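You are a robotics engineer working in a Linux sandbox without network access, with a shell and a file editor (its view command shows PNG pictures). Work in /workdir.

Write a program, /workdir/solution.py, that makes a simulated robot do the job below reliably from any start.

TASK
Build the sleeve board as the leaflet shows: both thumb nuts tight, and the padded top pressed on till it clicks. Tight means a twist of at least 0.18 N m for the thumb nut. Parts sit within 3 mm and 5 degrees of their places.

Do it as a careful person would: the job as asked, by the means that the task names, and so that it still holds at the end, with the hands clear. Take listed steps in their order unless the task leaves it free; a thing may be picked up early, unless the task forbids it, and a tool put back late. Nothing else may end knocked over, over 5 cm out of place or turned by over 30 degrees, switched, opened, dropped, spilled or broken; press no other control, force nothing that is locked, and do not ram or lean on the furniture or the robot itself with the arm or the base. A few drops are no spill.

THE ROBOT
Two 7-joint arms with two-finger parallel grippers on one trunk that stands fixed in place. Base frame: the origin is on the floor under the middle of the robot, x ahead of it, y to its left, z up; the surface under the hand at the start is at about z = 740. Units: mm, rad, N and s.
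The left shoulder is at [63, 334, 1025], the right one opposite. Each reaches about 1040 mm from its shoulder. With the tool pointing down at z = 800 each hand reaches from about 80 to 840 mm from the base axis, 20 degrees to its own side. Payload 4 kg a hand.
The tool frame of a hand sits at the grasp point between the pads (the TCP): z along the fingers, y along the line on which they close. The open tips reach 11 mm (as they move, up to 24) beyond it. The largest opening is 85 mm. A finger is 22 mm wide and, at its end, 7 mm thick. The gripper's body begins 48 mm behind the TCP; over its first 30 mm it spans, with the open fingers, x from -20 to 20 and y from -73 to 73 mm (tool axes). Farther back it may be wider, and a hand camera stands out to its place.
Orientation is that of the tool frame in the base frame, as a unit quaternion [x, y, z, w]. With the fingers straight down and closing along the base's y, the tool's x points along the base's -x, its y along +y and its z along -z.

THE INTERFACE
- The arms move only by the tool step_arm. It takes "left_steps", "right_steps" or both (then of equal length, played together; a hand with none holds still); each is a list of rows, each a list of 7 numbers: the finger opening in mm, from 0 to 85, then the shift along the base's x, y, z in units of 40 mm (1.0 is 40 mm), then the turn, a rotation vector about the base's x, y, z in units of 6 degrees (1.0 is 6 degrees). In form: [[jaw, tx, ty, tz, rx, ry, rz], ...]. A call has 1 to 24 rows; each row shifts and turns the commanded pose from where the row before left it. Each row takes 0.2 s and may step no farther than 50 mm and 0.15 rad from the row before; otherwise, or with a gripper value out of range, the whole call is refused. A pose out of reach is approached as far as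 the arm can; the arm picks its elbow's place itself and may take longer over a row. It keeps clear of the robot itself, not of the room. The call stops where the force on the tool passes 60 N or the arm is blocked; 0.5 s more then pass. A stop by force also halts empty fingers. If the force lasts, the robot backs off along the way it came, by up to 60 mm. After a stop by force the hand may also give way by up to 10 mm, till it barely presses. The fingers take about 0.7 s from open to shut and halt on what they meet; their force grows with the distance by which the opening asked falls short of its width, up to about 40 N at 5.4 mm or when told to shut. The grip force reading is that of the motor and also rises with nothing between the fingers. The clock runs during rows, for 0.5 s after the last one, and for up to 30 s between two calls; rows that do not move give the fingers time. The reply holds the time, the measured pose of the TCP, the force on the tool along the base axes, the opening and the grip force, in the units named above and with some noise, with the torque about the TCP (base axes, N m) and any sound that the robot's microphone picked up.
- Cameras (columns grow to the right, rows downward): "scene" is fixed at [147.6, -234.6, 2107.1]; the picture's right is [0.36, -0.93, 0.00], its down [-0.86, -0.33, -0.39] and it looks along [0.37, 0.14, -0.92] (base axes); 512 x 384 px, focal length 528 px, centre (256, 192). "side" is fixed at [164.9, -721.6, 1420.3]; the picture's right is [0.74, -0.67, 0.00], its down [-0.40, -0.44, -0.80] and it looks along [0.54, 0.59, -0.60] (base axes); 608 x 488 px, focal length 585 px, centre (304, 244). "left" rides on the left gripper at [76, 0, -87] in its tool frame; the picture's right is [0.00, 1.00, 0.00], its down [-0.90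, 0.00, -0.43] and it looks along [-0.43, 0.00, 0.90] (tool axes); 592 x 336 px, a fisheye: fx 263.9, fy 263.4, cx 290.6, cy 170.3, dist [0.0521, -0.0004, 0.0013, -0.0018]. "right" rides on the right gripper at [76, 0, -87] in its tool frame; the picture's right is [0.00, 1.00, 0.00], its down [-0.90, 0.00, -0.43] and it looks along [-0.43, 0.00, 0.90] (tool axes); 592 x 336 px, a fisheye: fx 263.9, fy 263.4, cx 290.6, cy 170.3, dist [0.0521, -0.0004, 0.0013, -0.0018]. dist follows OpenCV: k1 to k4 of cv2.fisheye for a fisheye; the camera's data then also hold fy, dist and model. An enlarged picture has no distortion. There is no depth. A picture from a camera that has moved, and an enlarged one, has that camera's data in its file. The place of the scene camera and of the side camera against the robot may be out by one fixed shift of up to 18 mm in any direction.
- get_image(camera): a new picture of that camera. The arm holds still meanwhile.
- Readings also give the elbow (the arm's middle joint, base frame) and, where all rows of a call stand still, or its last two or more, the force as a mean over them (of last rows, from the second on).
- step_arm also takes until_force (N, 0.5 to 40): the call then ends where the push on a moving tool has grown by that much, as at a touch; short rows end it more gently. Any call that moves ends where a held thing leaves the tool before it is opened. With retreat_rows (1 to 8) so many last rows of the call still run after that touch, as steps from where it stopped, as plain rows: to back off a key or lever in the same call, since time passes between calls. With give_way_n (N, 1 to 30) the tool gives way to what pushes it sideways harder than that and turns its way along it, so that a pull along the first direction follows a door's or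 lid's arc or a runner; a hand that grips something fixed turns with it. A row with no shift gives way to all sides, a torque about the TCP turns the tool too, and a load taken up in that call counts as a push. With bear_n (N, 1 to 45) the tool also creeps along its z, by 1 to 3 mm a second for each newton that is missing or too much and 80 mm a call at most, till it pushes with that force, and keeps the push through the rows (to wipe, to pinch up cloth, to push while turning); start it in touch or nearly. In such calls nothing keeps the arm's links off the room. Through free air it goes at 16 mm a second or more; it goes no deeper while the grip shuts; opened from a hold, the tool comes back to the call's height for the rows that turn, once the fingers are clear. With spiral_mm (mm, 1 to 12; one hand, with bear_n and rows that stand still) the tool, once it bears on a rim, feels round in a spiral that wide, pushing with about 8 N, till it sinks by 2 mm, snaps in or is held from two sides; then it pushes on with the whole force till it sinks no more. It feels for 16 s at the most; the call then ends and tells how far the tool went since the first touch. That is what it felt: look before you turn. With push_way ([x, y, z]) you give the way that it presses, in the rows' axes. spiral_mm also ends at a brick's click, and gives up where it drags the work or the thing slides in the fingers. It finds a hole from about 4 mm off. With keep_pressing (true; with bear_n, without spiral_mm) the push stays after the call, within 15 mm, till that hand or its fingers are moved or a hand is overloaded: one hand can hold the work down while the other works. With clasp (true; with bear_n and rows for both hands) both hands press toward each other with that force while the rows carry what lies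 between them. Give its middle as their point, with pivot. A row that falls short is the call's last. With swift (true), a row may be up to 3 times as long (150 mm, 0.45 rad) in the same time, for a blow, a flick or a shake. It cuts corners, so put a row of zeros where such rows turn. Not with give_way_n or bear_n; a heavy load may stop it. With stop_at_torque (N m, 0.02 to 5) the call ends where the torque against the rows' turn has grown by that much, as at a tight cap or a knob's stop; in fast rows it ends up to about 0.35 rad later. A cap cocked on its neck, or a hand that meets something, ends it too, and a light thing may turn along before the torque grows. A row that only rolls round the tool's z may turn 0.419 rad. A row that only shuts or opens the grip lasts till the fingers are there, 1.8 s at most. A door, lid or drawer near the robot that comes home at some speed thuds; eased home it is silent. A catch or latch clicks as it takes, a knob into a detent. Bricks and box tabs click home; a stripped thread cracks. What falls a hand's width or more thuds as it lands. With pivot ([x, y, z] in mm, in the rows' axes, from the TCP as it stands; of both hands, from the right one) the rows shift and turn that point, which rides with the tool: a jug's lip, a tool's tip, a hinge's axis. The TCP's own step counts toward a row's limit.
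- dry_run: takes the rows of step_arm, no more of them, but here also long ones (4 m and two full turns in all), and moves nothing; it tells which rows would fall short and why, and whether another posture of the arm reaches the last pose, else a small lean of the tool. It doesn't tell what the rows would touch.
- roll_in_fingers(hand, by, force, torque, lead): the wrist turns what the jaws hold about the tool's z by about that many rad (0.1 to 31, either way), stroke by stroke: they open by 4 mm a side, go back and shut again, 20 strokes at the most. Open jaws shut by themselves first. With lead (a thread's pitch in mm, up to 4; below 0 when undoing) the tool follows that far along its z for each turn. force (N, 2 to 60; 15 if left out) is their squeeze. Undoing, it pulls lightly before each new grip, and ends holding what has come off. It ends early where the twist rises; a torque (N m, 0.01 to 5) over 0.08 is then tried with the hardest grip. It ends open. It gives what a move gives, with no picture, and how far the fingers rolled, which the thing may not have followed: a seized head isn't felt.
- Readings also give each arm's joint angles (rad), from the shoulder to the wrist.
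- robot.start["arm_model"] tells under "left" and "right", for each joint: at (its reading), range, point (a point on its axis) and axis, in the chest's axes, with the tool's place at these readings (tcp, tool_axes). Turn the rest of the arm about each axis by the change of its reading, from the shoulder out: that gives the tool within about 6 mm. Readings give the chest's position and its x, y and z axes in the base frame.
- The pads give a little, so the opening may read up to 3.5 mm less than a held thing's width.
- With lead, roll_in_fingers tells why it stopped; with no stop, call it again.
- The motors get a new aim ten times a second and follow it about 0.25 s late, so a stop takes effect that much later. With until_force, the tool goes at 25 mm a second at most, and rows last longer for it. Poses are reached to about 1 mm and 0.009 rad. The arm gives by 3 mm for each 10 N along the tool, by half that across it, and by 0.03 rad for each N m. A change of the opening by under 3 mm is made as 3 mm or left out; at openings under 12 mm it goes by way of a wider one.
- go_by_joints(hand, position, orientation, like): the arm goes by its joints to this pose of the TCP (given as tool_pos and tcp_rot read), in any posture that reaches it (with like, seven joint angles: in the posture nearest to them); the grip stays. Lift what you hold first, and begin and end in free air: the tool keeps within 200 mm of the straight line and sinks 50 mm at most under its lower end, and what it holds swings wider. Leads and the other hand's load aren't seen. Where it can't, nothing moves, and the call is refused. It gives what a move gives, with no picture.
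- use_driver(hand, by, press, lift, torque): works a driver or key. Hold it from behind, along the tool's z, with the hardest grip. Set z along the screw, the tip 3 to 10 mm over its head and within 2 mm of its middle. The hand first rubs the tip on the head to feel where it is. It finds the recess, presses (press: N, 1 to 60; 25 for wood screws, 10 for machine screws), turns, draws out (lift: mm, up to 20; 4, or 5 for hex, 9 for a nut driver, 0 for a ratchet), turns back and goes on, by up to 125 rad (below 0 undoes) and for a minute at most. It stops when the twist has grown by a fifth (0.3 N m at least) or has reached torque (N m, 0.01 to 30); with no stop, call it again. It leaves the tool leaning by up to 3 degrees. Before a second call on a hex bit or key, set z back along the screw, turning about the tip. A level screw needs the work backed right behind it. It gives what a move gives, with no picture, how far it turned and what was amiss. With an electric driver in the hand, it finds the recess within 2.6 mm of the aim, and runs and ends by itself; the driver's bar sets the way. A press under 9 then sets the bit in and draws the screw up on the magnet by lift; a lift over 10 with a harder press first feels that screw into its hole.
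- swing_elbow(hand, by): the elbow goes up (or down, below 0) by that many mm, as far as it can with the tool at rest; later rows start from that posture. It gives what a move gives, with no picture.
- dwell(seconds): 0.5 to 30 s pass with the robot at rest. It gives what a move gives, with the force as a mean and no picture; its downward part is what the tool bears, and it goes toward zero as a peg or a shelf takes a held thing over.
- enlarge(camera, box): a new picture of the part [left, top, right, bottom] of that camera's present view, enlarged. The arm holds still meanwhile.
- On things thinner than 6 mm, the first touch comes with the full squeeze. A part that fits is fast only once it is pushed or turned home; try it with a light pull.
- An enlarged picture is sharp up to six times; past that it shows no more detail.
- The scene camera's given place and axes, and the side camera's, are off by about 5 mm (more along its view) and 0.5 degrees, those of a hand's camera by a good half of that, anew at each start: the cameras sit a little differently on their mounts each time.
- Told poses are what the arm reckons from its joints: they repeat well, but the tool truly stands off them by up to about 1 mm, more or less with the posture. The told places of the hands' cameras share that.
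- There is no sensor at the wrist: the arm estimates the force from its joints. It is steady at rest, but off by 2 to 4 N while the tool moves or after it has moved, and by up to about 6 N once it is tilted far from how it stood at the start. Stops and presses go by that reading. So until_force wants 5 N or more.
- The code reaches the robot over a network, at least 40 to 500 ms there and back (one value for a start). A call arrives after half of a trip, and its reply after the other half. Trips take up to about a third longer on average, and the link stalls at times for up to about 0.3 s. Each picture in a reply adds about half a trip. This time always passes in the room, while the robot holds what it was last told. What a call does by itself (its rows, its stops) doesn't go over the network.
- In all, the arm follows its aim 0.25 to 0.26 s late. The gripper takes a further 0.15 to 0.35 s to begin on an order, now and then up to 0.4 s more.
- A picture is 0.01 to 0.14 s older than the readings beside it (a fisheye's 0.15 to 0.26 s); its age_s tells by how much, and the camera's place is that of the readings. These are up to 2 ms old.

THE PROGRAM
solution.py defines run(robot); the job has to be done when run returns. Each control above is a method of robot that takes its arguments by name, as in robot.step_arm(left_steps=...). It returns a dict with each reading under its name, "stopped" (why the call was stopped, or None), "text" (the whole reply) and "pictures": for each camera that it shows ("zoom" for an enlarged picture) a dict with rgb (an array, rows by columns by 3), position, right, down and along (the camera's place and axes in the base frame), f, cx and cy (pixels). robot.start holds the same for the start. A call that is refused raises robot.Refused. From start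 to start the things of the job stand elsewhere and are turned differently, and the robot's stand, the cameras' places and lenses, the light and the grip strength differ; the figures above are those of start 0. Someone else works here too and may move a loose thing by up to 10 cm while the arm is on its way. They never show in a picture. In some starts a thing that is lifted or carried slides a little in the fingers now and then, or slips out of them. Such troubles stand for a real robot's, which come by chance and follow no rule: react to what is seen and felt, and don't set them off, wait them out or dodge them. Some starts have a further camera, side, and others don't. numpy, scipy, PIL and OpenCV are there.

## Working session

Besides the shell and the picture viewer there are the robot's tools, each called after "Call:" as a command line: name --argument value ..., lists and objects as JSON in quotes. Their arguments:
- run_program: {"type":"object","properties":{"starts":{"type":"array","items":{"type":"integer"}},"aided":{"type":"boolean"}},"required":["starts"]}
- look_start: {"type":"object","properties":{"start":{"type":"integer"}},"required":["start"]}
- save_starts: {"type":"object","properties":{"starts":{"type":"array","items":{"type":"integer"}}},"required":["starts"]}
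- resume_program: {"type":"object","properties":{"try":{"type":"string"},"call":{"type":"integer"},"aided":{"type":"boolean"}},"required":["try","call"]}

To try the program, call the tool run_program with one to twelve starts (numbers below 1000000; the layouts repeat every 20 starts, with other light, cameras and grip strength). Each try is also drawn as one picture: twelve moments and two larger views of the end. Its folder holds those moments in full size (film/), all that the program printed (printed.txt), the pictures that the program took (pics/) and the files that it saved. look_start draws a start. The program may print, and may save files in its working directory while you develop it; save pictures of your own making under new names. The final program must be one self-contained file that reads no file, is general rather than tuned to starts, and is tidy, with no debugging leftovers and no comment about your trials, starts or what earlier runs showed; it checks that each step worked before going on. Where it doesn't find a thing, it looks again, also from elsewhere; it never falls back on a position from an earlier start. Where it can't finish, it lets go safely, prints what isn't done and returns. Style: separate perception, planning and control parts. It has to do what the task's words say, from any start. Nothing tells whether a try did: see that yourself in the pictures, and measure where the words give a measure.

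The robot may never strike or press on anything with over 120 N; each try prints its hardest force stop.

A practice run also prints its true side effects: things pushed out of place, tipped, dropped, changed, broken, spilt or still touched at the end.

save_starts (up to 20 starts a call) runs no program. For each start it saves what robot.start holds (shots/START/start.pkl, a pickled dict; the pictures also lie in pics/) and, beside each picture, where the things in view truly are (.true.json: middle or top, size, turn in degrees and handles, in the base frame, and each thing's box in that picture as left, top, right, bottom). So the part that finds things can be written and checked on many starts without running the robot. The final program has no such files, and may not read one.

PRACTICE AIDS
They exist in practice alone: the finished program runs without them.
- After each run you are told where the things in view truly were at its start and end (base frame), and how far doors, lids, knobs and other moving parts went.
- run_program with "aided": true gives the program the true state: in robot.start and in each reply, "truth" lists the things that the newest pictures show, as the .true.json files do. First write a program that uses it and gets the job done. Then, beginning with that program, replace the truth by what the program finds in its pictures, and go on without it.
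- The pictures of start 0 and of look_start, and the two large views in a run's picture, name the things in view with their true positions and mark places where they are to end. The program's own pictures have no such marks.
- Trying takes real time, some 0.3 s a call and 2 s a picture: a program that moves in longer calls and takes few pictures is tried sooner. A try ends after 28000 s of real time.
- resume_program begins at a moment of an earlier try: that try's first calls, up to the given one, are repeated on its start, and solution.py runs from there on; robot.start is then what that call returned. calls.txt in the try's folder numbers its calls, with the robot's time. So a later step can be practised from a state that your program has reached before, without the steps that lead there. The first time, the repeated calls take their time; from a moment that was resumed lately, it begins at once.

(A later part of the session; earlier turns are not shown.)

```bash
cd /workdir && cat src/a_head.py src/b_fit.py
```

```text
"""Builds the sleeve board: posts, arm, washers, thumb nuts and padded top, in the leaflet's order.

The file has four parts: geometry (frames and the shapes of the parts), perception (finding and
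measuring parts in pictures), planning (reach, grips and free room) and control (the hands and
the steps of the job). Lengths are in mm and angles in rad.
"""
import itertools

import cv2
import numpy as np
from scipy.optimize import least_squares
from scipy.spatial.transform import Rotation

# ======================================================================================
# Geometry
# ======================================================================================

UP = np.array([0.0, 0.0, 1.0])

TABLE_Z = 740.0
TRAY_Z = TABLE_Z + 6.0
PIN_Z = TABLE_Z + 14.0          # the washers lie on pins
BATTEN_Z = TABLE_Z + 20.0       # the long parts lie on battens
BASE_Z = TABLE_Z + 18.0
POST_Z = BASE_Z + 75.0
ARM_Z = POST_Z + 14.0
WASHER_Z = ARM_Z + 3.0
BOLT_Z = TABLE_Z + 127.0

BOLTS_ON_BASE = (15.0, 130.0)   # along each board, from its middle towards its wide end
BOLT_HOLES = (17.5, 132.5)
PEG_HOLES = (75.0, -117.5)
PEG_LENGTH = 10.0
PITCH = 1.0


def wrap(angle):
    return (angle + np.pi) % (2 * np.pi) - np.pi


def direction(yaw):
    return np.array([np.cos(yaw), np.sin(yaw), 0.0])


def turn(vector):
    return Rotation.from_rotvec(vector).as_matrix()


def turn_between(first, second):
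    """The rotation vector that takes the axes `first` to the axes `second`."""
    return Rotation.from_matrix(second @ first.T).as_rotvec()


class Pose:
    """A rigid frame: its origin `at`, and its `axes` as columns."""

    def __init__(self, at, axes=None):
        self.at = np.array(at, float)
        self.axes = np.eye(3) if axes is None else np.array(axes, float)

    @staticmethod
    def level(at, yaw=0.0):
        return Pose(at, turn(yaw * UP))

    def __matmul__(self, other):
        return Pose(self.point(other.at), self.axes @ other.axes)

    def inverse(self):
        return Pose(-self.axes.T @ self.at, self.axes.T)

    def point(self, local):
        return np.asarray(local, float) @ self.axes.T + self.at

    def local(self, point):
        return (np.asarray(point, float) - self.at) @ self.axes

    def shifted(self, shift):
        return Pose(self.at + shift, self.axes)

    def at_height(self, z):
        return Pose([self.at[0], self.at[1], z], self.axes)

    def moved(self, twist):
        """Shifted by twist[:3] and turned about its origin by twist[3:]."""
        return Pose(self.at + twist[:3], turn(twist[3:]) @ self.axes)

    @property
    def yaw(self):
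        return np.arctan2(self.axes[1, 0], self.axes[0, 0])

    @property
    def tilt(self):
        return np.arccos(np.clip(self.axes[2, 2], -1, 1))


def ring(radius, z, count, x=0.0):
    """Points and tangents of a level circle."""
    angle = np.linspace(0, 2 * np.pi, count, endpoint=False)
    cos, sin = np.cos(angle), np.sin(angle)
    return np.c_[x + radius * cos, radius * sin, np.full(count, z)], np.c_[-sin, cos, 0 * cos]


class Round:
    """A turned part. Its origin is the middle of its top face.

    `rings` are the (radius, z) of edges that are seen all round from above, `skirts` those of
    which only the near half is seen, and `walls` the (radius, z, z) of its cylinders.
    """
    tint = None

    def __init__(self, name, radius, height, rings, skirts=(), walls=()):
        self.name, self.radius, self.height = name, radius, height
        self.rings, self.skirts, self.walls = rings, skirts, walls

    def edges(self, eye):
        """Points and tangents of the edges seen from `eye`, and which are the tinted outline."""
        parts = [ring(r, z, int(24 + 2 * r)) for r, z in self.rings]
        for r, z in self.skirts:
            points, tangents = ring(r, z, int(24 + 2 * r))
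            near = points[:, :2] @ eye[:2] > r * r
            parts.append((points[near], tangents[near]))
        distance, bearing = np.hypot(eye[0], eye[1]), np.arctan2(eye[1], eye[0])
        for r, upper, lower in self.walls:
            if distance > 1.5 * r:
                z = np.arange(upper, lower, -max(1.0, (upper - lower) / 14))
                for side in (-1, 1):
                    foot = r * direction(bearing + side * np.arccos(r / distance))
                    parts.append((foot + np.outer(z, UP), np.tile(UP, (len(z), 1))))
        points, tangents = (np.vstack(column) for column in zip(*parts))
        return points, tangents, np.zeros(len(points), bool)


class Board:
    """A long part with rounded corners. Its origin is the middle of its top face, x to its wide end.

    `profile` lists the (inset, z) of its side from top to bottom, `holes` their (x, radius),
    and `tint` weighs the log colours so that the board stands out from what is round it.
    """

    def __init__(self, name, length, widths, corners, profile, tint, holes=()):
        self.name, self.length, self.widths, self.holes = name, length, widths, holes
        self.profile, self.tint = np.array(profile, float), np.array(tint, np.float32)
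        self.height = -self.profile[-1, 1]
        self.outline, self.normals = self._trace(corners)

    def width_at(self, x):
        return np.interp(x, [-self.length / 2, self.length / 2], self.widths)

    def _trace(self, corners, spacing=4.0):
        taper = np.arctan((self.widths[1] - self.widths[0]) / 2 / self.length)
        narrow, wide = corners
        x_narrow, x_wide = narrow - self.length / 2, self.length / 2 - wide
        y_narrow, y_wide = self.width_at(x_narrow) / 2 - narrow, self.width_at(x_wide) / 2 - wide
        side = np.pi / 2 + taper
        arcs = [(x_wide, y_wide, wide, 0, side), (x_narrow, y_narrow, narrow, side, np.pi),
                (x_narrow, -y_narrow, narrow, np.pi, 2 * np.pi - side),
                (x_wide, -y_wide, wide, -side, 0)]
        knots = []
        for x, y, r, start, end in arcs + arcs[:1]:
            knots += [(x + r * np.cos(a), y + r * np.sin(a), np.cos(a), np.sin(a))
                      for a in np.linspace(start, end, 24)]
        knots = np.array(knots[:4 * 24 + 1])
        run = np.r_[0, np.cumsum(np.linalg.norm(np.diff(knots[:, :2], axis=0), axis=1))]
        even = np.column_stack([np.interp(np.arange(0, run[-1], spacing), run, k) for k in knots.T])
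        return even[:, :2], even[:, 2:]

    def edges(self, eye):
        """Points and tangents of the edges seen from `eye`, and which are the tinted outline."""
        outward = ((self.outline - eye[:2]) * self.normals).sum(1)
        slope = (outward[:, None] - self.profile[:, 0]) / (eye[2] - self.profile[:, 1])
        inset, z = self.profile[slope.argmax(1)].T
        parts = [(np.c_[self.outline - inset[:, None] * self.normals, z],
                  np.c_[-self.normals[:, 1], self.normals[:, 0], 0 * z])]
        parts += [ring(r, 0.0, 20, x) for x, r in self.holes]
        points, tangents = (np.vstack(column) for column in zip(*parts))
        return points, tangents, np.arange(len(points)) < len(z)


WOODEN = (1.0, -1.0, 0.0)
BLUE = (-0.8, 0.0, 0.8)

POST = Round("post", 18.0, 75.0, rings=[(17.2, 0), (18, -0.8), (5.6, 0), (3.6, -2)],
             skirts=[(18, -12), (18, -74.2)], walls=[(18, -1, -12), (18, -64, -74)])
WASHER = Round("washer", 12.0, 3.0, rings=[(11.6, 0), (4.1, 0), (3.5, -0.6)], skirts=[(12, -2.6)])
NUT = Round("thumb nut", 13.0, 13.0, rings=[(12, 0), (13, -1), (4.35, 0), (3.35, -1)],
            skirts=[(13, -12)], walls=[(13, -1, -12)])
BOLT = Round("bolt", 3.0, 20.0, rings=[(2, 0), (3, -1)], walls=[(3, -1.5, -16)])
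BASE = Board("base", 340.0, (110.0, 110.0), (20.0, 20.0), [(1, 0), (0, -1), (0, -18)], WOODEN)
ARM = Board("arm", 365.0, (45.0, 70.0), (20.0, 22.0), [(1, 0), (0, -1), (0, -14)], WOODEN,
            holes=[(x, 3.55) for x in BOLT_HOLES] + [(x, 4.25) for x in PEG_HOLES])
TOP = Board("padded top", 365.0, (45.0, 70.0), (20.0, 22.0), [(5, 0), (0, -6), (0, -26)], BLUE)


# ======================================================================================
# Perception
# ======================================================================================


class View:
    """A picture with its camera.

    `mount` is how the camera truly sits against its told place, `table_colour` the hue that the
    table has in this camera, and `blockers` are (pose, low, high) boxes that stand in the way.
    """

    def __init__(self, picture, mount=None, table_colour=None, blockers=()):
        self.picture, self.blockers = picture, list(blockers)
        self.told = Pose(picture["position"],
                         np.column_stack([picture[k] for k in ("right", "down", "along")]))
        self.camera = self.told if mount is None else self.told @ mount
        self.rgb = np.asarray(picture["rgb"], np.float32)
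        self.log = np.log(self.rgb + 15.0)
        self.table_colour = table_colour
        self._tensors = {}

    def project(self, points):
        """Pixel coordinates of points; those behind the camera fall far outside the picture."""
        lens, local = self.picture, self.camera.local(points)
        if lens.get("model") == "fisheye":
            off = np.hypot(local[..., 0], local[..., 1]) + 1e-9
            angle = np.arctan2(off, local[..., 2])
            bent = angle * np.polyval(np.r_[lens["dist"][::-1], 1.0], angle ** 2)
            flat = local[..., :2] * (bent / off)[..., None]
            flat[angle > 1.1] = 99.0
        else:
            flat = local[..., :2] / np.maximum(local[..., 2:], 1e-3)
        return flat * (lens["f"], lens.get("fy", lens["f"])) + (lens["cx"] - 0.5, lens["cy"] - 0.5)

    def inside(self, pixels, margin=0.0):
        rows, columns = self.rgb.shape[:2]
        return ((pixels >= margin) & (pixels <= np.array([columns, rows]) - 1 - margin)).all(-1)

    def sees(self, points, margin=0.0):
        """Which points lie in the picture with no blocker before them."""
        seen = self.inside(self.project(points), margin)
        for pose, low, high in self.blockers:
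            eye = pose.local(self.camera.at)
            ray = pose.local(points) - eye + 1e-9
            first, second = (low - eye) / ray, (high - eye) / ray
            enter, leave = np.minimum(first, second).max(-1), np.maximum(first, second).min(-1)
            seen &= ~((enter < leave) & (leave > 0) & (enter < 1))
        return seen

    def scale(self, point):
        """Pixels to a millimetre at this point."""
        return self.picture["f"] / np.linalg.norm(point - self.camera.at)

    def hues(self, points):
        """Redness (red over green), warmth (green over blue) and lightness, against the table's."""
        red, green, blue = np.moveaxis(sample(self.log, self.project(points)), -1, 0)
        hues = np.stack([red - green, green - blue, (red + green + blue) / 3], -1)
        if self.table_colour is None:
            table = level_grid([550, 0, TABLE_Z], (250, 500), 10).reshape(-1, 3)
            self.table_colour = np.zeros(3)
            found = self.hues(table[self.sees(table)])
            self.table_colour = np.median(found[found[:, 0] < np.percentile(found[:, 0], 50)], 0)
        return hues - self.table_colour

    def tensor(self, blur):
        """The colour gradient's tensor (xx, xy, yy) at every pixel."""
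        if blur not in self._tensors:
            self._tensors[blur] = gradient_tensor(self.log, blur)
        return self._tensors[blur]


def sample(image, pixels):
    shape = pixels.shape[:-1]
    flat = np.clip(pixels, -1e4, 1e4).astype(np.float32).reshape(-1, 2)
    count, width = len(flat), 1024
    flat = np.pad(flat, ((0, -count % width), (0, 0))).reshape(-1, width, 2)
    values = cv2.remap(image, flat, None, cv2.INTER_LINEAR, borderMode=cv2.BORDER_REPLICATE)
    return values.reshape(flat.shape[0] * width, -1)[:count].reshape(shape + image.shape[2:])


def gradient_tensor(image, blur):
    """Scaled so that a sharp step of height h gives about h squared across it."""
    smooth = cv2.GaussianBlur(image, (0, 0), blur)
    gx, gy = (cv2.Sobel(smooth, -1, 1 - k, k, scale=2.5 * np.hypot(blur, 1.0) / 8) for k in (0, 1))
    return np.dstack([(gx * gx).mean(2), (gx * gy).mean(2), (gy * gy).mean(2)])


def edge_pixels(view, shape, pose):
    """The shape's edges at this pose: points, their pixels and image normals, and outline flags."""
    points, tangents, outline = shape.edges(pose.local(view.camera.at))
    points, tangents = pose.point(points), tangents @ pose.axes.T
    pixels = view.project(points)
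    along = view.project(points + 0.1 * tangents) - pixels
    along /= np.linalg.norm(along, axis=1, keepdims=True) + 1e-12
    return points, pixels, np.c_[-along[:, 1], along[:, 0]], outline


def search(view, shape, pose, shifts, blur, keep=1):
    """The best of the shifted poses, by how well the shape's edges lie on the picture's."""
    points, _, normals, _ = edge_pixels(view, shape, pose)
    pixels = view.project(points + shifts[:, None])
    xx, xy, yy = np.moveaxis(sample(view.tensor(blur), pixels), -1, 0)
    across = xx * normals[:, 0] ** 2 + 2 * xy * normals.prod(1) + yy * normals[:, 1] ** 2
    contrast = np.maximum(2 * across - xx - yy, 0) ** 0.5
    score = (contrast / (contrast + 0.12) * view.inside(pixels)).mean(1)
    best = []
    for _ in range(keep):
        best.append(shifts[score.argmax()])
        score[np.linalg.norm(shifts - best[-1], axis=1) < 1.5] = -1
    return [pose.shifted(shift) for shift in best]


def nearest_edges(view, shape, pixels, normals, outline, reach):
    """For each edge point: how far along its normal the picture's edge lies, and its contrast."""
    step = 0.5
    offsets = np.arange(-reach - 3, reach + 3 + step, step)
    sideways = np.c_[normals[:, 1], -normals[:, 0]]
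    line = pixels[:, None] + offsets[:, None] * normals[:, None]
    colour = np.mean([sample(view.rgb, line + k * sideways[:, None]) for k in (-1.5, 0, 1.5)], 0)
    rise = (colour[:, 4:] - colour[:, :-4])[:, 4:-4]
    level = (colour[:, 12:] + colour[:, :-12]).mean(2) / 2 + 15.0
    slope = np.sqrt((rise ** 2).mean(2))
    contrast = slope / level
    if shape.tint is not None:
        tint = np.log(colour + 15.0) @ shape.tint
        drop = tint[:, :-12] - tint[:, 12:]
        contrast = np.where(outline[:, None], contrast * np.clip(drop / 0.05 - 0.4, 0, 1), contrast)
    offsets = offsets[6:-6]
    before, here, after = slope[:, :-2], slope[:, 1:-1], slope[:, 2:]
    peak = (here >= before) & (here > after)
    contrast = contrast[:, 1:-1] * peak
    merit = contrast / (contrast + 0.15) * np.exp(-(offsets[1:-1] / reach) ** 2)
    rows, best = np.arange(len(pixels)), merit.argmax(1)
    bend = np.minimum(before + after - 2 * here, -1e-6)[rows, best]
    fine = np.clip((before - after)[rows, best] / (2 * bend), -1, 1)
    return offsets[1:-1][best] + step * fine, contrast[rows, best]


def refine(view, shape, pose, freedom, reaches=(6, 4, 3, 2, 2), prior=None):
    """Fits the shape to the picture's edges. Returns its pose and the share of edges that agree.

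    Each row of `freedom` is a twist by which the pose may well differ from `prior`.
    """
    prior = prior or pose
    amounts = np.linalg.lstsq(
        freedom.T, np.r_[pose.at - prior.at, turn_between(prior.axes, pose.axes)], rcond=None)[0]
    for reach in tuple(reaches) + (None,):
        pose = prior.moved(amounts @ freedom)
        points, pixels, normals, outline = edge_pixels(view, shape, pose)
        seen = view.sees(points, 4)
        if seen.sum() < 15:
            return pose, 0.0
        points, pixels, normals, outline = points[seen], pixels[seen], normals[seen], outline[seen]
        gaps, contrast = nearest_edges(view, shape, pixels, normals, outline, reach or 2)
        if reach is None:
            return pose, float(np.mean((np.abs(gaps) < 1.2) & (contrast > 0.04)))
        nudged = [points + 1e-2 * (t[:3] + np.cross(t[3:], points - pose.at)) for t in freedom]
        slopes = np.column_stack([((view.project(p) - pixels) * normals).sum(1) for p in nudged]) * 1e2
        change = np.zeros(len(freedom))
        for tolerance in (reach, reach / 2, reach / 4):
            weights = contrast ** 2 / (contrast ** 2 + 0.08 ** 2)
            weights = weights / (1 + ((gaps - slopes @ change) / tolerance) ** 2) ** 2
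            change = np.linalg.solve(slopes.T * weights @ slopes + np.eye(len(freedom)),
                                     slopes.T * weights @ gaps - amounts)
        amounts = amounts + change


def freedom(x=0.0, y=0.0, z=0.0, roll=0.0, pitch=0.0, yaw=0.0, axes=np.eye(3)):
    """Twists along and about these axes, each as large as the doubt about it."""
    twists = np.kron(np.eye(2), axes.T) * np.array([x, y, z, roll, pitch, yaw])[:, None]
    return twists[twists.any(1)]


def grid(step, first, second):
    """Shifts that fill the parallelogram spanned by plus and minus two vectors."""
    spans = [np.linspace(-1, 1, 2 * int(np.linalg.norm(v) / step) + 1)[:, None] * v
             for v in (np.asarray(first, float), np.asarray(second, float))]
    return (spans[0][:, None] + spans[1]).reshape(-1, 3)


def measure_upright(view, shape, guess, doubt, z_doubt=1.0):
    """Measures an upright round part whose top lies within `doubt` of `guess`."""
    blur = 1.5 if doubt * view.scale(guess) < 60 else 2.5
    shifts = grid(1.2 * blur / view.scale(guess), [doubt, 0, 0], [0, doubt, 0])
    free = freedom(x=doubt, y=doubt, z=z_doubt)
    fits = [refine(view, shape, start, free) for start in search(view, shape, Pose(guess), shifts, blur, 2)]
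    return max(fits, key=lambda fit: fit[1])


def solve_mount(sightings, heights):
    """How a hand camera sits, from marks of known height seen from several sides.

    A sighting is (told camera pose, mark number, the mark in the camera's frame).
    Returns the mount, the marks' places and the miss of each sighting in mm.
    """
    def mount_of(x):
        return Pose(x[:3], turn(x[3:6]))

    def misses(x):
        marks = x[7:].reshape(-1, 3)
        found = np.array([(told @ mount_of(x)).local(marks[k]) for told, k, _ in sightings])
        return np.cross(found, rays)

    def residuals(x):
        return np.r_[misses(x).ravel() / 0.15, x[:3] / 3.0, x[3:6] / 0.006, x[6] / 0.5,
                     (x[9::3] - heights - x[6]) / 0.3]

    rays = np.array([seen / np.linalg.norm(seen) for _, _, seen in sightings])
    places = np.zeros((len(heights), 3))
    for told, k, seen in sightings:
        places[k] = told.point(seen)
    x = least_squares(residuals, np.r_[np.zeros(7), places.ravel()], loss="soft_l1", x_scale="jac").x
    return mount_of(x), x[7:].reshape(-1, 3), np.linalg.norm(misses(x), axis=1)
```

```bash
cd /workdir && cat src/c_spot.py src/d_plan.py src/e_hand.py my/trace.py my/dev.py my/t2.py my/t3.py
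```

```text
def level_grid(middle, half, step):
    """Points of a level plane: rows along x and columns along y."""
    x, y = (np.arange(-(h // step), h // step + 1) * step for h in half)
    return np.dstack(np.meshgrid(x, y, [0.0], indexing="ij")) + np.asarray(middle, float)


def is_wood(hues):
    return (np.abs(hues[..., 0] - 0.32) < 0.14) & (np.abs(hues[..., 1] - 0.33) < 0.22)


def is_cloth(hues):
    return (hues[..., 1] + 0.12 * np.minimum(-hues[..., 2], 0.5) < -0.21) & (hues[..., 2] > -0.9)


def peaks(score, count, apart):
    """The places of the highest peaks, at least `apart` cells from each other."""
    score = score.copy()
    for _ in range(count):
        row, column = np.unravel_index(score.argmax(), score.shape)
        yield score[row, column], row, column
        cv2.circle(score, (int(column), int(row)), int(apart), -9.0, -1)


def spot_board(view, shape, z, step=4.0):
    """Where a board of this shape lies best in a wide picture, with a score of up to 1."""
    points = level_grid([620, 0, z], (520, 800), step)
    hues = cv2.GaussianBlur(view.hues(points).astype(np.float32), (0, 0), 1.0 if shape is TOP else 0.3)
    evidence = np.where(is_cloth(hues) if shape is TOP else is_wood(hues), 1.0, -1.0)
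    evidence = (evidence * view.sees(points)).astype(np.float32)
    around = level_grid([0, 0, 0], (200, 200), step)
    best = (-1.0, None)
    for yaw in np.radians(np.arange(0, 180 if shape is BASE else 360, 3)):
        along, across = np.abs(around @ direction(yaw)), np.abs(around @ direction(yaw + np.pi / 2))
        outside = np.maximum(along - shape.length / 2, across - shape.width_at(around @ direction(yaw)) / 2)
        body, band = outside < 0, (outside > 0) & (outside < 18)
        kernel = (body / body.sum() - band / band.sum()).astype(np.float32) / 2
        score, row, column = next(peaks(cv2.filter2D(evidence, -1, kernel, borderType=0), 1, 1))
        if score > best[0]:
            best = (score, Pose.level(points[row, column], yaw))
    return best[1], float(best[0])


def spot_round(view, shape, z, middle, half, count, step=1.0):
    """Places at height z where a picture shows the part's face: two circles, one inside the other."""
    points = level_grid([middle[0], middle[1], z], half, step)
    tensor = gradient_tensor(sample(view.log, view.project(points)), 0.8)
    tensor /= (np.sqrt(tensor[..., 0] + tensor[..., 2]) + 0.15)[..., None] ** 2
    tensor *= view.sees(points)[..., None]
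    around = level_grid([0, 0, 0], (shape.radius + 3,) * 2, step)
    radius, twice = np.linalg.norm(around, axis=2), 2 * np.arctan2(around[..., 0], around[..., 1])
    score = 1.0
    for circle in (shape.radius - 0.4, shape.rings[-1][0] + 0.3):
        weight = np.exp(-((radius - circle) / 0.8) ** 2)
        weight /= weight.sum()
        radial = (cv2.filter2D(tensor[..., 0] - tensor[..., 2], -1, weight * np.cos(twice))
                  + cv2.filter2D(2 * tensor[..., 1], -1, weight * np.sin(twice)))
        score = score * np.sqrt(np.maximum(radial, 0))
    return [(float(s), points[row, column]) for s, row, column in peaks(score, count, shape.radius / step)]


# ======================================================================================
# Planning
# ======================================================================================

# A hand's pose is that of its grasp point, with z up the hand and y along the closing line.
# The hand's camera then sits on the side of -x and looks down towards +x.
TOOL_IN_HAND = np.diag([-1.0, 1.0, -1.0])
WRIST_HEIGHT = 309.5
REACH = 728.0


def fingertip_depth(opening):
    """How far the fingertips reach below the grasp point."""
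    return np.interp(opening, [0, 24, 36, 60, 80, 85], [24.2, 23.9, 23.0, 19.1, 12.8, 11.0])


def hand_pose(at, yaw, lean=0.0):
    """A positive lean tips the wrist towards the hand's x."""
    return Pose(at, turn(yaw * UP) @ turn([0, lean, 0]))


def hand_yaw(pose):
    return np.arctan2(-pose.axes[0, 1], pose.axes[1, 1])


class Reach:
    """What one arm can reach, and which way its hand is best turned."""

    def __init__(self, shoulder):
        self.shoulder = np.array(shoulder, float)

    def heading(self, point):
        return np.arctan2(point[1] - self.shoulder[1], point[0] - self.shoulder[0])

    def easy_yaw(self, point):
        """The yaw that leaves the last joint in the middle of its range."""
        return self.heading(point) - np.pi

    def excess(self, pose):
        """By how much the pose lies out of reach; below zero within it."""
        return np.linalg.norm(pose.point(WRIST_HEIGHT * UP) - self.shoulder) - REACH

    def nearest(self, pose):
        """The pose, drawn level towards the shoulder till it is in reach."""
        offset = pose.point(WRIST_HEIGHT * UP) - self.shoulder
        over = np.hypot(*offset[:2]) - np.sqrt(max(REACH ** 2 - offset[2] ** 2, 0))
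        return pose.shifted(-max(over, 0) * direction(self.heading(self.shoulder + offset)))


# ======================================================================================
# Control
# ======================================================================================


class Trouble(Exception):
    """A step went wrong in a way that another attempt may mend."""


class Hand:
    """One arm with its gripper and camera."""

    def __init__(self, robot, side):
        self.robot, self.side = robot, side
        self.reading = robot.start
        self.reach = Reach(self._shoulder())
        self.aim = self.pose
        self.jaw = min(self.width, 85.0)
        self.mount = None
        self.camera_in_hand = self.pose.inverse() @ View(robot.start["pictures"][side]).told
        self.lens = {k: v for k, v in robot.start["pictures"][side].items() if k != "rgb"}
        self.picture_size = robot.start["pictures"][side]["rgb"].shape[1::-1]

    def _shoulder(self):
        start = self.robot.start
        joints = np.array(start["arm_model"][self.side]["point"], float)
        chest = Pose(start["chest position"], np.transpose(start["chest axes"]))
        return chest.point([joints[0, 0], joints[0, 1], joints[1, 2]])

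    # ----- readings

    @property
    def pose(self):
        axes = Rotation.from_quat(self.reading[self.side + "_tcp_rot"]).as_matrix()
        return Pose(self.reading[self.side + "_tool_pos"], axes @ TOOL_IN_HAND)

    @property
    def width(self):
        return self.reading[self.side + "_width"]

    @property
    def force(self):
        return np.array(self.reading[self.side + "_ft_force"])

    def _wound_yaw(self):
        """The hand's yaw, counted so that it tells how far the last joint is wound."""
        last_joint = self.reading[self.side + "_joint angles"][6]
        sense = -np.sign(np.dot(self.robot.start["arm_model"][self.side]["axis"][6],
                                self.robot.start["arm_model"][self.side]["tool_axes"][2]))
        rough = self.reach.easy_yaw(self.aim.at) + sense * last_joint
        return rough + wrap(hand_yaw(self.aim) - rough)

    # ----- motion

    def _rows(self, goal, speed):
        """Rows from the aim to the goal, turning the way that the wrist allows."""
        easy = self.reach.easy_yaw(goal.at)
        spin = easy + wrap(hand_yaw(goal) - easy) - self._wound_yaw()
        if abs(wrap(spin)) < 0.2:
            spin = wrap(spin)
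        start = self.aim
        rest = turn_between(start.axes, turn(-spin * UP) @ goal.axes)
        count = max(np.linalg.norm(goal.at - start.at) / speed, (abs(spin) + np.linalg.norm(rest)) / 0.14)
        count = max(int(np.ceil(count)), 1)
        shares = np.ones(count) if count < 3 else np.r_[0.5, np.ones(count - 1), 0.5]
        rows = []
        for share in np.cumsum(shares) / count:
            aim = Pose(start.at + share * (goal.at - start.at),
                       turn(share * spin * UP) @ turn(share * rest) @ start.axes)
            rows.append(self._row(aim.at - self.aim.at, turn_between(self.aim.axes, aim.axes)))
            self.aim = aim
        return rows

    def _row(self, shift=np.zeros(3), rotation=np.zeros(3)):
        return [float(v) for v in (self.jaw, *(shift / 40.0), *(np.degrees(rotation) / 6.0))]

    def play(self, rows, **options):
        """Runs the rows. Returns why they were stopped, or None."""
        for first in range(0, len(rows), 24):
            self.reading = self.robot.step_arm(**{self.side + "_steps": rows[first:first + 24]}, **options)
            if self.reading["stopped"]:
                break
        if self.reading["stopped"] or options or np.linalg.norm(self.pose.at - self.aim.at) > 3.0:
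            self.aim = self.pose
        return self.reading["stopped"]

    def move(self, *goals, speed=30.0, jaw=None, settle=False):
        """Goes through the goals in free air; `speed` is in mm a row."""
        if jaw is not None:
            self.jaw = jaw
        rows = [row for goal in goals for row in self._rows(goal, speed)]
        stopped = self.play(rows + [self._row()] * (3 if settle else 0))
        if stopped:
            raise Trouble(f"the {self.side} hand was stopped: {stopped}")
        if np.linalg.norm(self.pose.at - goals[-1].at) > 5.0:
            raise Trouble(f"the {self.side} hand fell short")

    def feel(self, shift, force, speed=3.0):
        """Moves by `shift` till something pushes back with `force`. Tells whether it did."""
        goal = self.aim.shifted(shift)
        stopped = self.play(self._rows(goal, speed), until_force=force)
        if not stopped:
            self.aim = goal
        return bool(stopped)

    def set_jaw(self, opening):
        self.jaw = opening
        self.play([self._row()])

    # ----- pictures

    def overview(self):
        return View(self.robot.get_image(camera=self.side)["pictures"][self.side], self.mount)

    def close_up(self, points, margin=8.0):
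        """An enlarged picture that holds these points, with `margin` mm round them."""
        camera = self.pose @ self.camera_in_hand
        whole = View(dict(self.lens, rgb=np.zeros((1, 1, 3)), position=camera.at, right=camera.axes[:, 0],
                          down=camera.axes[:, 1], along=camera.axes[:, 2]), self.mount)
        points = np.atleast_2d(points)
        pixels = np.clip(whole.project(points), 0, self.picture_size)
        pad = margin * np.array([[whole.scale(point)] for point in points])
        low, high = (pixels - pad).min(0), (pixels + pad).max(0)
        middle, half = (low + high) / 2, np.maximum((high - low) / 2, 45)
        box = np.clip([middle - half, middle + half], 0, self.picture_size).ravel()
        reply = self.robot.enlarge(camera=self.side, box=[int(v) for v in box])
        return View(reply["pictures"]["zoom"], self.mount)


# ---- dev tracing
import pickle as _pk
_LOG=[]
class _Traced:
    def __init__(s,r): s._r=r; s.start=r.start; s.Refused=r.Refused; s.n=0; s.last=r.start; s.tag=''
    def __getattr__(s,name):
        f=getattr(s._r,name)
        def g(**kw):
            r=f(**kw); s.n+=1
            if 'time' in r:
                s.last=r
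                h=kw.get('hand') or ('left' if 'left_steps' in kw else 'right' if 'right_steps' in kw else getattr(s,'h','left')); s.h=h
                o={k:v for k,v in kw.items() if not k.endswith('_steps') and k!='hand'}
                extra={k:v for k,v in r.items() if k not in s.start and 'joints allow' not in k and k!='truth'}
                print(f"  #{s.n} {r['time']} {name[:4]} {h[0]} {o or ''} {r[h+'_tool_pos']} F{r[h+'_ft_force']} Tz{r[h+'_wrist_torque'][2]} w{r[h+'_width']} j{r[h+'_joint angles'][3]:.2f},{r[h+'_joint angles'][6]:.2f}",extra or '', (r['stopped'] if r['stopped'] and not extra else ''))
            for c,p in r.get('pictures',{}).items():
                q=dict(p); q['rgb']=cv2.imencode('.png',p['rgb'])[1]
                _LOG.append(dict(n=s.n,tag=s.tag,cam=kw.get('camera'),pic=q,read={k:v for k,v in s.last.items() if k not in('pictures','arm_model','truth')}))
            return r
        return g
_run=run
def run(robot):
    np.set_printoptions(precision=2,suppress=True,linewidth=200)
    try: _run(_Traced(robot))
    finally: _pk.dump(_LOG,open('log.pkl','wb'))
import pickle,glob,sys,time
for f in sorted(glob.glob('/workdir/src/[a-e]_*.py')): exec(compile(open(f).read(),f,'exec'))
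np.set_printoptions(precision=3,suppress=True,linewidth=200)
def overlay(view,items,size=None):
    im=np.clip(view.rgb,0,255).astype(np.uint8)[...,::-1].copy()
    for shape,pose in items:
        _,px,_,_=edge_pixels(view,shape,pose)
        for p in px[view.inside(px)]: cv2.circle(im,(int(round(p[0]*16)),int(round(p[1]*16))),14,(255,0,255),-1,cv2.LINE_AA,4)
    return im
def crop(view,im,P,half,size=400):
    c=view.project(np.array(P,float)); h=half*view.scale(np.array(P,float)); s=size/(2*h)
    M=np.array([[s,0,size/2-s*c[0]],[0,s,size/2-s*c[1]]]); return cv2.warpAffine(im,M,(size,size),flags=cv2.INTER_CUBIC)
def montage(t,cols,out):
    H=max(i.shape[0] for i in t); W=max(i.shape[1] for i in t)
    t=[np.pad(i,((0,H-i.shape[0]),(0,W-i.shape[1]),(0,0))) for i in t]
    while len(t)%cols: t.append(t[0]*0)
    cv2.imwrite(out,np.vstack([np.hstack(t[k:k+cols]) for k in range(0,len(t),cols)]))
def load(path):
    log=pickle.load(open(path,'rb'))
    for e in log:
        if e['pic']['rgb'].ndim<3: e['pic']['rgb']=cv2.imdecode(e['pic']['rgb'],1)
    return log
def hpose(e,side=None):
    side=side or e['cam']; r=e['read']
    return Pose(r[side+'_tool_pos'],Rotation.from_quat(r[side+'_tcp_rot']).as_matrix()@TOOL_IN_HAND)
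exec(open('my/dev.py').read())
import json
def truth(s):
    seen={}
    for f in glob.glob(f'shots/{s}/pics/*.true.json'):
        for th in json.load(open(f))['things']: seen.setdefault(th['name'],{})[tuple(th['centre'])]=th
    return {k:list(v.values()) for k,v in seen.items()}
if __name__=='__main__':
  for s in range(20):
    d=pickle.load(open(f'shots/{s}/start.pkl','rb')); T=truth(s)
    for c in ('scene','left','right'):
        v=View(d['pictures'][c]); o=f'{s:2d} {c:5s}'
        def ch(P):
            px=v.project(P); ok=v.inside(px)
            if ok.sum()<3: return '      --       '
            l=sample(v.log,px[ok]); return '%5.2f %5.2f %4.1f'%(np.median(l[:,0]-l[:,1]),np.median(l[:,1]-l[:,2]),np.median(l.mean(1)))
        X,Y=np.meshgrid(np.arange(300,800,10),np.arange(-500,500,10)); o+=' table '+ch(np.c_[X.ravel(),Y.ravel(),X.ravel()*0+740])
        for n in ('sleeve board base','padded top'):
            t=T[n][0]; p=Pose.level([*t['centre'][:2],758 if 'base' in n else 786],np.radians(t['yaw']))
            o+=' '+n[-4:]+' '+ch(p.point([[x,y,0] for x in range(-150,150,5) for y in (-10,0,10)]))
        for n in ('washer','thumb nut'):
            t=T[n][0]; o+=' '+n[-3:]+' '+ch(ring(8,0,12)[0]+[*t['centre'][:2],t['foot_top_z'][1]]) if c=='left' else ''
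        if s%2==0 or c=='left': print(o)
exec(open('my/t2.py').read().split("if __name__")[0])
for s in range(20):
    d=pickle.load(open(f'shots/{s}/start.pkl','rb')); T=truth(s)
    for c in ('scene','right'):
        v=View(d['pictures'][c]); o=f'{s:2d} {c:5s}'; t0=time.time()
        for n,sh,z in (('sleeve board base',BASE,758),('sleeve board arm',ARM,774),('padded top',TOP,780)):
            p,q=spot_board(v,sh,z); t=T[n][0]
            dy=np.degrees(wrap(p.yaw-np.radians(t['yaw']))); 
            if sh is BASE: dy=(dy+90)%180-90
            o+=' | %s q%.2f d%4.0f a%4.0f'%(n[-4:],q,np.linalg.norm(p.at[:2]-t['centre'][:2]),dy)
        print(o,round(time.time()-t0,1))
    v=View(d['pictures']['left']); o='      left '
    for n,sh,z in (('washer',WASHER,757),('thumb nut',NUT,759),('wooden post',POST,821)):
        t0=time.time()
        o+=' | '+n[-4:]+' '+' '.join('%.2f:%d'%(q,min(np.linalg.norm(p[:2]-t['centre'][:2]) for t in T[n])) for q,p in spot_round(v,sh,z,(640,300),(220,260),4))
    print(o,round(time.time()-t0,1))
```

```bash
cd /workdir && cat my/e1.py my/e2.py my/e3.py my/lib0.py my/t1.py; head -c 3000 my/layout.txt; cat runs/005_start0/printed.txt | cut -c1-300
```

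```text
def run(robot):
    a=Arm(robot)
    a.move('right',[450,-350,1050],down(0),fix=2)
    a.pic('right','survey')
    a.move('left',[560,240,1000],down(0),fix=1)
    a.pic('left','survey')
    for nm,P in (('washer',[584,192,757]),('nut',[639,195,759]),('post',[701,198,821])):
        for yaw in (0,-60,-120,-180) if nm!='post' else (-180,-90,0):
            a.move('left',[P[0],P[1],870],down(yaw),jaw=45,fix=1 if yaw==0 else 0)
            a.zoom('left',P,tag=nm)
        if nm!='post':
            a.move('left',[P[0],P[1],870],down(-90))
    a.move('left',[600,200,950],down(0))
    a.move('left',[560,0,1000],down(0)); a.pic('left','base'); a.zoom('left',[578,-11,758],165,tag='base')
    for nm,P in (('bolt0',[573,-10,867]),('bolt1',[452,20,867])):
        for yaw in (0,-60,-120,-180):
            a.move('left',[P[0],P[1],910],down(yaw),jaw=45)
            a.zoom('left',P,tag=nm)
        a.pic('left',nm)
        a.move('left',[P[0],P[1],910],down(-90))
    a.move('left',[450,350,1000],down(0))
    for x in (560,660,760):
        a.move('right',[x,-332,860],down(0)); a.pic('right','arm'); a.zoom('right',[x,-332,774],110,tag='arm')
    a.move('right',[690,-380,1000],down(0)); a.zoom('right',[700,-380,774],150,tag='both')
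    print(robot.dry_run(right_steps=[[85,5,0,0,0,0,0]])['text'])
    print(robot.dry_run(right_steps=[[85,0,0,0,0,0,15]]))
    print(robot.dry_run(right_steps=[[85,0,0,0,0,0,-15]]*4)['text'])
    a.save()
def run(robot):
    a=Arm(robot)
    a.move('right',[450,-350,1000],down(-90))
    h='left'
    a.move(h,[420,180,820],down(-90),jaw=40)
    for i in range(3):
        a.last=robot.dwell(seconds=0.5); a.show(h,'dwell')
    for i in range(5):
        a.rel(h,[0,0,0],n=1); a.show(h,'zero')
    for i in range(6):
        a.rel(h,[0.3,0,0],n=1); a.show(h,'x+.3')
    for i in range(6):
        a.rel(h,[0,0,-2],n=2); a.show(h,'z-2')
    for i in range(3):
        a.rel(h,[0,0,-4],n=2,until_force=8); a.show(h,'z-4 uf')
    for j in (24,36,60,80):
        a.move(h,[420,180,775],down(-90),jaw=j)
        a.rel(h,[0,0,-30],n=15,until_force=6); a.show(h,'touch %d'%j)
        print(a.last['text'].split('\n')[0], [k for k in a.last if k not in robot.start])
        a.last=robot.dwell(seconds=0.5); a.show(h,'dwell')
        a.rel(h,[0,0,10]); a.show(h,'up10')
    a.move(h,[420,180,900],down(-90),jaw=0); a.rel(h,[0,0,0],n=4); a.show(h,'shut')
    p,r=a.pose(h); a.zoom(h,p+r.apply([0,0,10]),tag='shut')
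    h='right'
    a.move(h,[690,-426,860],down(-181),jaw=85); a.pic(h,'top')
    a.move(h,[690,-426,779],down(-181))
    a.rel(h,[0,0,0],n=1,jaw=0); a.show(h,'grip')
    a.rel(h,[0,0,60],step=15); a.show(h,'lift'); a.pic(h,'top')
    a.move(h,[450,-250,960],down(-181)); a.pic(h,'top')
    a.move('left',[450,50,1000],down(-90),jaw=85)
    a.move('left',[450,-50,900],down(-90,70),jaw=85)
    a.pic('left','under')
    for P in ([385,-250,940],[560,-250,940]):
        a.zoom('left',P,tag='under')
    a.move(h,[450,-250,960],Rot.from_euler('x',35,degrees=True)*down(-181))
    a.pic('left','under')
    for P in ([385,-250,940],[470,-250,940],[560,-250,940]):
        a.zoom('left',P,70,tag='under')
    a.save()
def run(robot):
    L=Hand(robot,'left'); R=Hand(robot,'right'); D=np.radians
    print(L.reach.shoulder,R.reach.shoulder,L.camera_in_hand.at,L.camera_in_hand.axes)
    R.move(hand_pose([330,-480,1000],D(-180)))
    b=np.array([563.4,-6.7,867]); y=L.reach.easy_yaw(b)
    L.move(hand_pose([563.4,-6.7,920],y),jaw=30)
    L.move(hand_pose([563.4,-6.7,835],y))
    L.set_jaw(0)
    L.move(hand_pose([480,-6.7,835],y),speed=10)
    L.move(hand_pose([480,-6.7,835],y+D(-40)),speed=10)
    L.set_jaw(30)
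    L.move(hand_pose([480,-6.7,1000],y+D(-40)))
    L.overview()
import numpy as np, cv2, pickle
from scipy.spatial.transform import Rotation as Rot

def down(yaw, tilt=0.0):
    return Rot.from_euler('z', yaw, degrees=True)*Rot.from_euler('y', 180-tilt, degrees=True)
CAM_P=np.array([76,0,-87.]); 
CAM_R=np.array([[0,1,0],[-0.9026,0,-0.4305],[-0.4305,0,0.9026]]).T
class Arm:
    def __init__(s, robot):
        s.r=robot; s.last=robot.start; s.jaw={'left':85,'right':85}; s.log=[]
    def pose(s,h): return np.array(s.last[h+'_tool_pos']),Rot.from_quat(s.last[h+'_tcp_rot'])
    def show(s,h,tag=''):
        l=s.last
        print(tag,'t',l['time'],h,l[h+'_tool_pos'],l[h+'_tcp_rot'],'F',l[h+'_ft_force'],'T',l[h+'_wrist_torque'],'w',l[h+'_width'],l[h+'_grasp_force'],'q',l[h+'_joint angles'],l['stopped'])
    def rel(s,h,d,rv=(0,0,0),n=None,jaw=None,step=40,**kw):
        if jaw is not None: s.jaw[h]=jaw
        d=np.array(d,float); rv=np.array(rv,float)
        if n is None: n=int(max(1,np.ceil(np.linalg.norm(d)/step),np.ceil(np.linalg.norm(rv)/0.14)))
        row=[s.jaw[h],*(d/n/40),*(np.degrees(rv)/n/6)]
        while n>0:
            k=min(n,24); n-=k
            s.last=s.r.step_arm(**{h+'_steps':[row]*k},**kw)
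            if s.last['stopped']: break
    def move(s, h, pos, rot, jaw=None, fix=0, **kw):
        for i in range(1+fix):
            p0,r0=s.pose(h)
            s.rel(h,np.array(pos)-p0,(rot*r0.inv()).as_rotvec(),jaw=jaw,**kw)
            s.show(h,'move err %s %s'%((s.pose(h)[0]-pos).round(2),(s.pose(h)[1]*rot.inv()).as_rotvec().round(4)))
    def zoom(s,h,P,half=50,tag=''):
        p,r=s.pose(h); c=CAM_R.T@(r.inv().apply(np.array(P)-p)-CAM_P)
        rr=np.hypot(c[0],c[1]); th=np.arctan2(rr,c[2]); td=th*(1+0.0521*th**2)
        u=290.6+263.9*td*c[0]/rr; v=170.3+263.4*td*c[1]/rr
        box=[max(0,u-half),max(0,v-half),min(592,u+half),min(336,v+half)]
        r=s.r.enlarge(camera=h,box=[int(b) for b in box])
        s.keep(r['pictures']['zoom'],h,tag)
    def pic(s,h,tag=''):
        r=s.r.get_image(camera=h); s.keep(r['pictures'][h],h,tag)
    def keep(s,pic,h,tag):
        s.log.append(dict(tag=tag,hand=h,pic=pic,read={k:v for k,v in s.last.items() if k not in('pictures','arm_model')}))
    def save(s): pickle.dump(s.log,open('log.pkl','wb'))
exec(open('my/dev.py').read())
log=pickle.load(open('runs/003_start0/log.pkl','rb'))
G={'washer':(WASHER,[584,192,757]),'nut':(NUT,[639,195,759]),'post':(POST,[701,198,821]),'bolt0':(BOLT,[563.4,-7.4,867]),'bolt1':(BOLT,[451.9,20.4,867])}
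mount=None
for it in range(2):
    S=[];T=[]
    for e in log:
        if e['tag'] in G and 'fy' not in e['pic']:
            sh,g=G[e['tag']]; v=View(e['pic'],mount); t0=time.time()
            p,q=measure_upright(v,sh,np.array(g,float),6,3.0)
            print(e['tag'],p.at,round(q,2),round(time.time()-t0,3))
            S.append((v.told,list(G).index(e['tag']),v.camera.local(p.at)))
            T.append(crop(v,overlay(v,[(sh,p)]),p.at,sh.radius+8,320))
    mount,marks,miss=solve_mount(S,np.array([G[k][1][2] for k in G],float))
    print(mount.at,Rotation.from_matrix(mount.axes).as_rotvec(),marks,miss,sep='\n')
montage(T,5,'my/a.png')
pickle.dump((mount.at,mount.axes),open('my/mountL0.pkl','wb'))
--- 0 ['scene', 'right', 'left', 'side'] [493.5, 313.2, 987.3] [525.8, -137.4, 995.1] [0.1, 0.1, 1024.7]
   ironing tub [703.0, 532.0, 780.0] [250.0, 385.0, 80.0] -91.0 [740.0, 820.0]
   padded top [700.0, -426.0, 768.0] [365.0, 69.0, 36.0] 179.0 [750.0, 786.0]
   sleeve board arm [701.0, -332.0, 767.0] [365.0, 69.0, 14.0] 179.0 [760.0, 774.0]
   sleeve board base [578.0, -11.0, 803.0] [340.0, 110.0, 127.0] 166.0 [740.0, 867.0]
   sleeve board leaflet [886.0, -50.0, 873.0] [420.0, 193.0, 265.0] -88.0 [740.0, 1005.0]
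   sleeve board parts tray [637.0, 240.0, 747.0] [190.0, 220.0, 14.0] -87.0 [740.0, 754.0]
   sleeve board tray [698.0, -379.0, 750.0] [200.0, 410.0, 20.0] -91.0 [740.0, 760.0]
   small orange t-shirt [619.0, 546.0, 775.0] None None None
   small orange t-shirt [791.0, 528.0, 775.0] None None None
   thumb nut [635.0, 285.0, 752.0] [26.0, 26.0, 13.0] -87.0 [746.0, 759.0]
   thumb nut [639.0, 195.0, 752.0] [26.0, 26.0, 13.0] -87.0 [746.0, 759.0]
   washer [580.0, 282.0, 755.0] [24.0, 24.0, 3.0] -87.0 [754.0, 757.0]
   washer [584.0, 192.0, 755.0] [24.0, 24.0, 3.0] -87.0 [754.0, 757.0]
   wooden post [697.0, 288.0, 783.0] [36.0, 36.0, 75.0] -87.0 [746.0, 821.0]
   wooden post [701.0, 198.0, 783.0] [36.0, 36.0, 75.0] -87.0 [746.0, 821.0]
--- 1 ['scene', 'right', 'left', 'side'] [548.1, 318.0, 997.5] [438.6, -136.6, 1047.0] [-0.0, 0.0, 1024.8]
   ironing tub [774.0, 530.0, 780.0] [250.0, 385.0, 80.0] -92.0 [740.0, 820.0]
   padded top [745.0, -439.0, 768.0] [365.0, 69.0, 36.0] 175.0 [750.0, 786.0]
   sleeve board arm [753.0, -346.0, 767.0] [365.0, 69.0, 14.0] 175.0 [760.0, 774.0]
   sleeve board base [580.0, -24.0, 803.0] [340.0, 110.0, 127.0] -63.0 [740.0, 867.0]
   sleeve board parts tray [712.0, 276.0, 747.0] [190.0, 220.0, 14.0] -87.0 [740.0, 754.0]
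   small orange t-shirt [690.0, 544.0, 775.0] None None None
   small orange t-shirt [862.0, 526.0, 775.0] None None None
   thumb nut [710.0, 321.0, 752.0] [26.0, 26.0, 13.0] -87.0 [746.0, 759.0]
   thumb nut [714.0, 231.0, 752.0] [26.0, 26.0, 13.0] -87.0 [746.0, 759.0]
   washer [655.0, 318.0, 755.0] [24.0, 24.0, 3.0] -87.0 [754.0, 757.0]
   washer [659.0, 228.0, 755.0] [24.0, 24.0, 3.0] -87.0 [754.0, 757.0]
   wooden post [772.0, 324.0, 783.0] [36.0, 36.0, 75.0] -87.0 [746.0, 821.0]
   wooden post [776.0, 234.0, 783.0] [36.0, 36.0, 75.0] -87.0 [746.0, 821.0]
--- 2 ['scene', 'right', 'left', 'side'] [430.0, 410.5, 1072.0] [375.4, -26.6, 1023.9] [-0.1, 0.1, 1024.9]
   padded top [752.0, -259.0, 768.0] [365.0, 69.0, 36.0] -179.0 [750.0, 786.0]
   sleeve board arm [750.0, -165.0, 767.0] [365.0, 69.0, 14.0] -179.0 [760.0, 774.0]
   sleeve board base [579.0, 71.0, 803.0] [340.0, 110.0, 127.0] 173.0 [740.0, 867.0]
   sleeve board parts tray [614.0, 438.0, 747.0] [190.0, 220.0, 14.0] -85.0 [740.0, 754.0]
   thumb nut [611.0, 483.0, 752.0] [26.0, 26.0, 13.0] -85.0 [746.0, 759.0]
   thumb nut [618.0, 393.0, 752.0] [26.0, 26.0, 13.0] -85.0 [746.0, 759.0]
   washer [556.0, 479.0, 755.0] [24.0, 24.0[  60.1  330.1 1024.7] [  60.1 -329.9 1024.7] [-75.83   0.6   87.35] [[ 0.    0.9   0.43]
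 [ 1.   -0.    0.  ]
 [ 0.    0.43 -0.9 ]]
  #1 5.4 step r  [329.8, -480.4, 999.6] F[-1.0, 0.1, -0.8] Tz0.01 w85.1 j1.96,0.52  
  #2 10.9 step l  [554.2, 36.3, 928.4] F[0.2, -0.3, -0.5] Tz-0.01 w30.1 j1.18,-0.39  
  #3 12.4 step l  [563.3, -5.8, 919.3] F[0.3, -0.2, -0.1] Tz0.04 w30.1 j1.04,-0.01  
  #4 13.8 step l  [563.7, -5.3, 834.7] F[1.1, -0.3, 1.6] Tz0.02 w30.1 j1.16,-0.02  
  #5 15.2 step l  [562.9, -5.7, 835.4] F[-0.7, -1.7, -0.4] Tz0.02 w6.1 j1.16,-0.02 {'left_mean force': [-0.12, -1.11, 0.11], 'right_mean force': [-0.73, -0.63, 0.7]} 
  #6 18.5 step l  [480.7, -4.9, 834.0] F[0.4, 0.0, -1.0] Tz-0.04 w6.1 j1.46,-0.09  
  #7 20.3 step l  [480.4, -4.6, 834.8] F[0.6, -0.7, 0.0] Tz-0.19 w6.1 j1.46,0.48  
  #8 22.4 step l  [480.3, -5.1, 834.3] F[0.9, -0.3, 0.8] Tz-0.14 w30.1 j1.46,0.48 {'left_mean force': [1.11, 0.19, -0.84], 'right_mean force': [-0.32, 0.45, 0.8]} 
  #9 24.4 step l  [479.6, -5.2, 1000.4] F[0.8, -1.0, -0.3] Tz0.01 w30.1 j1.20,0.52  
```

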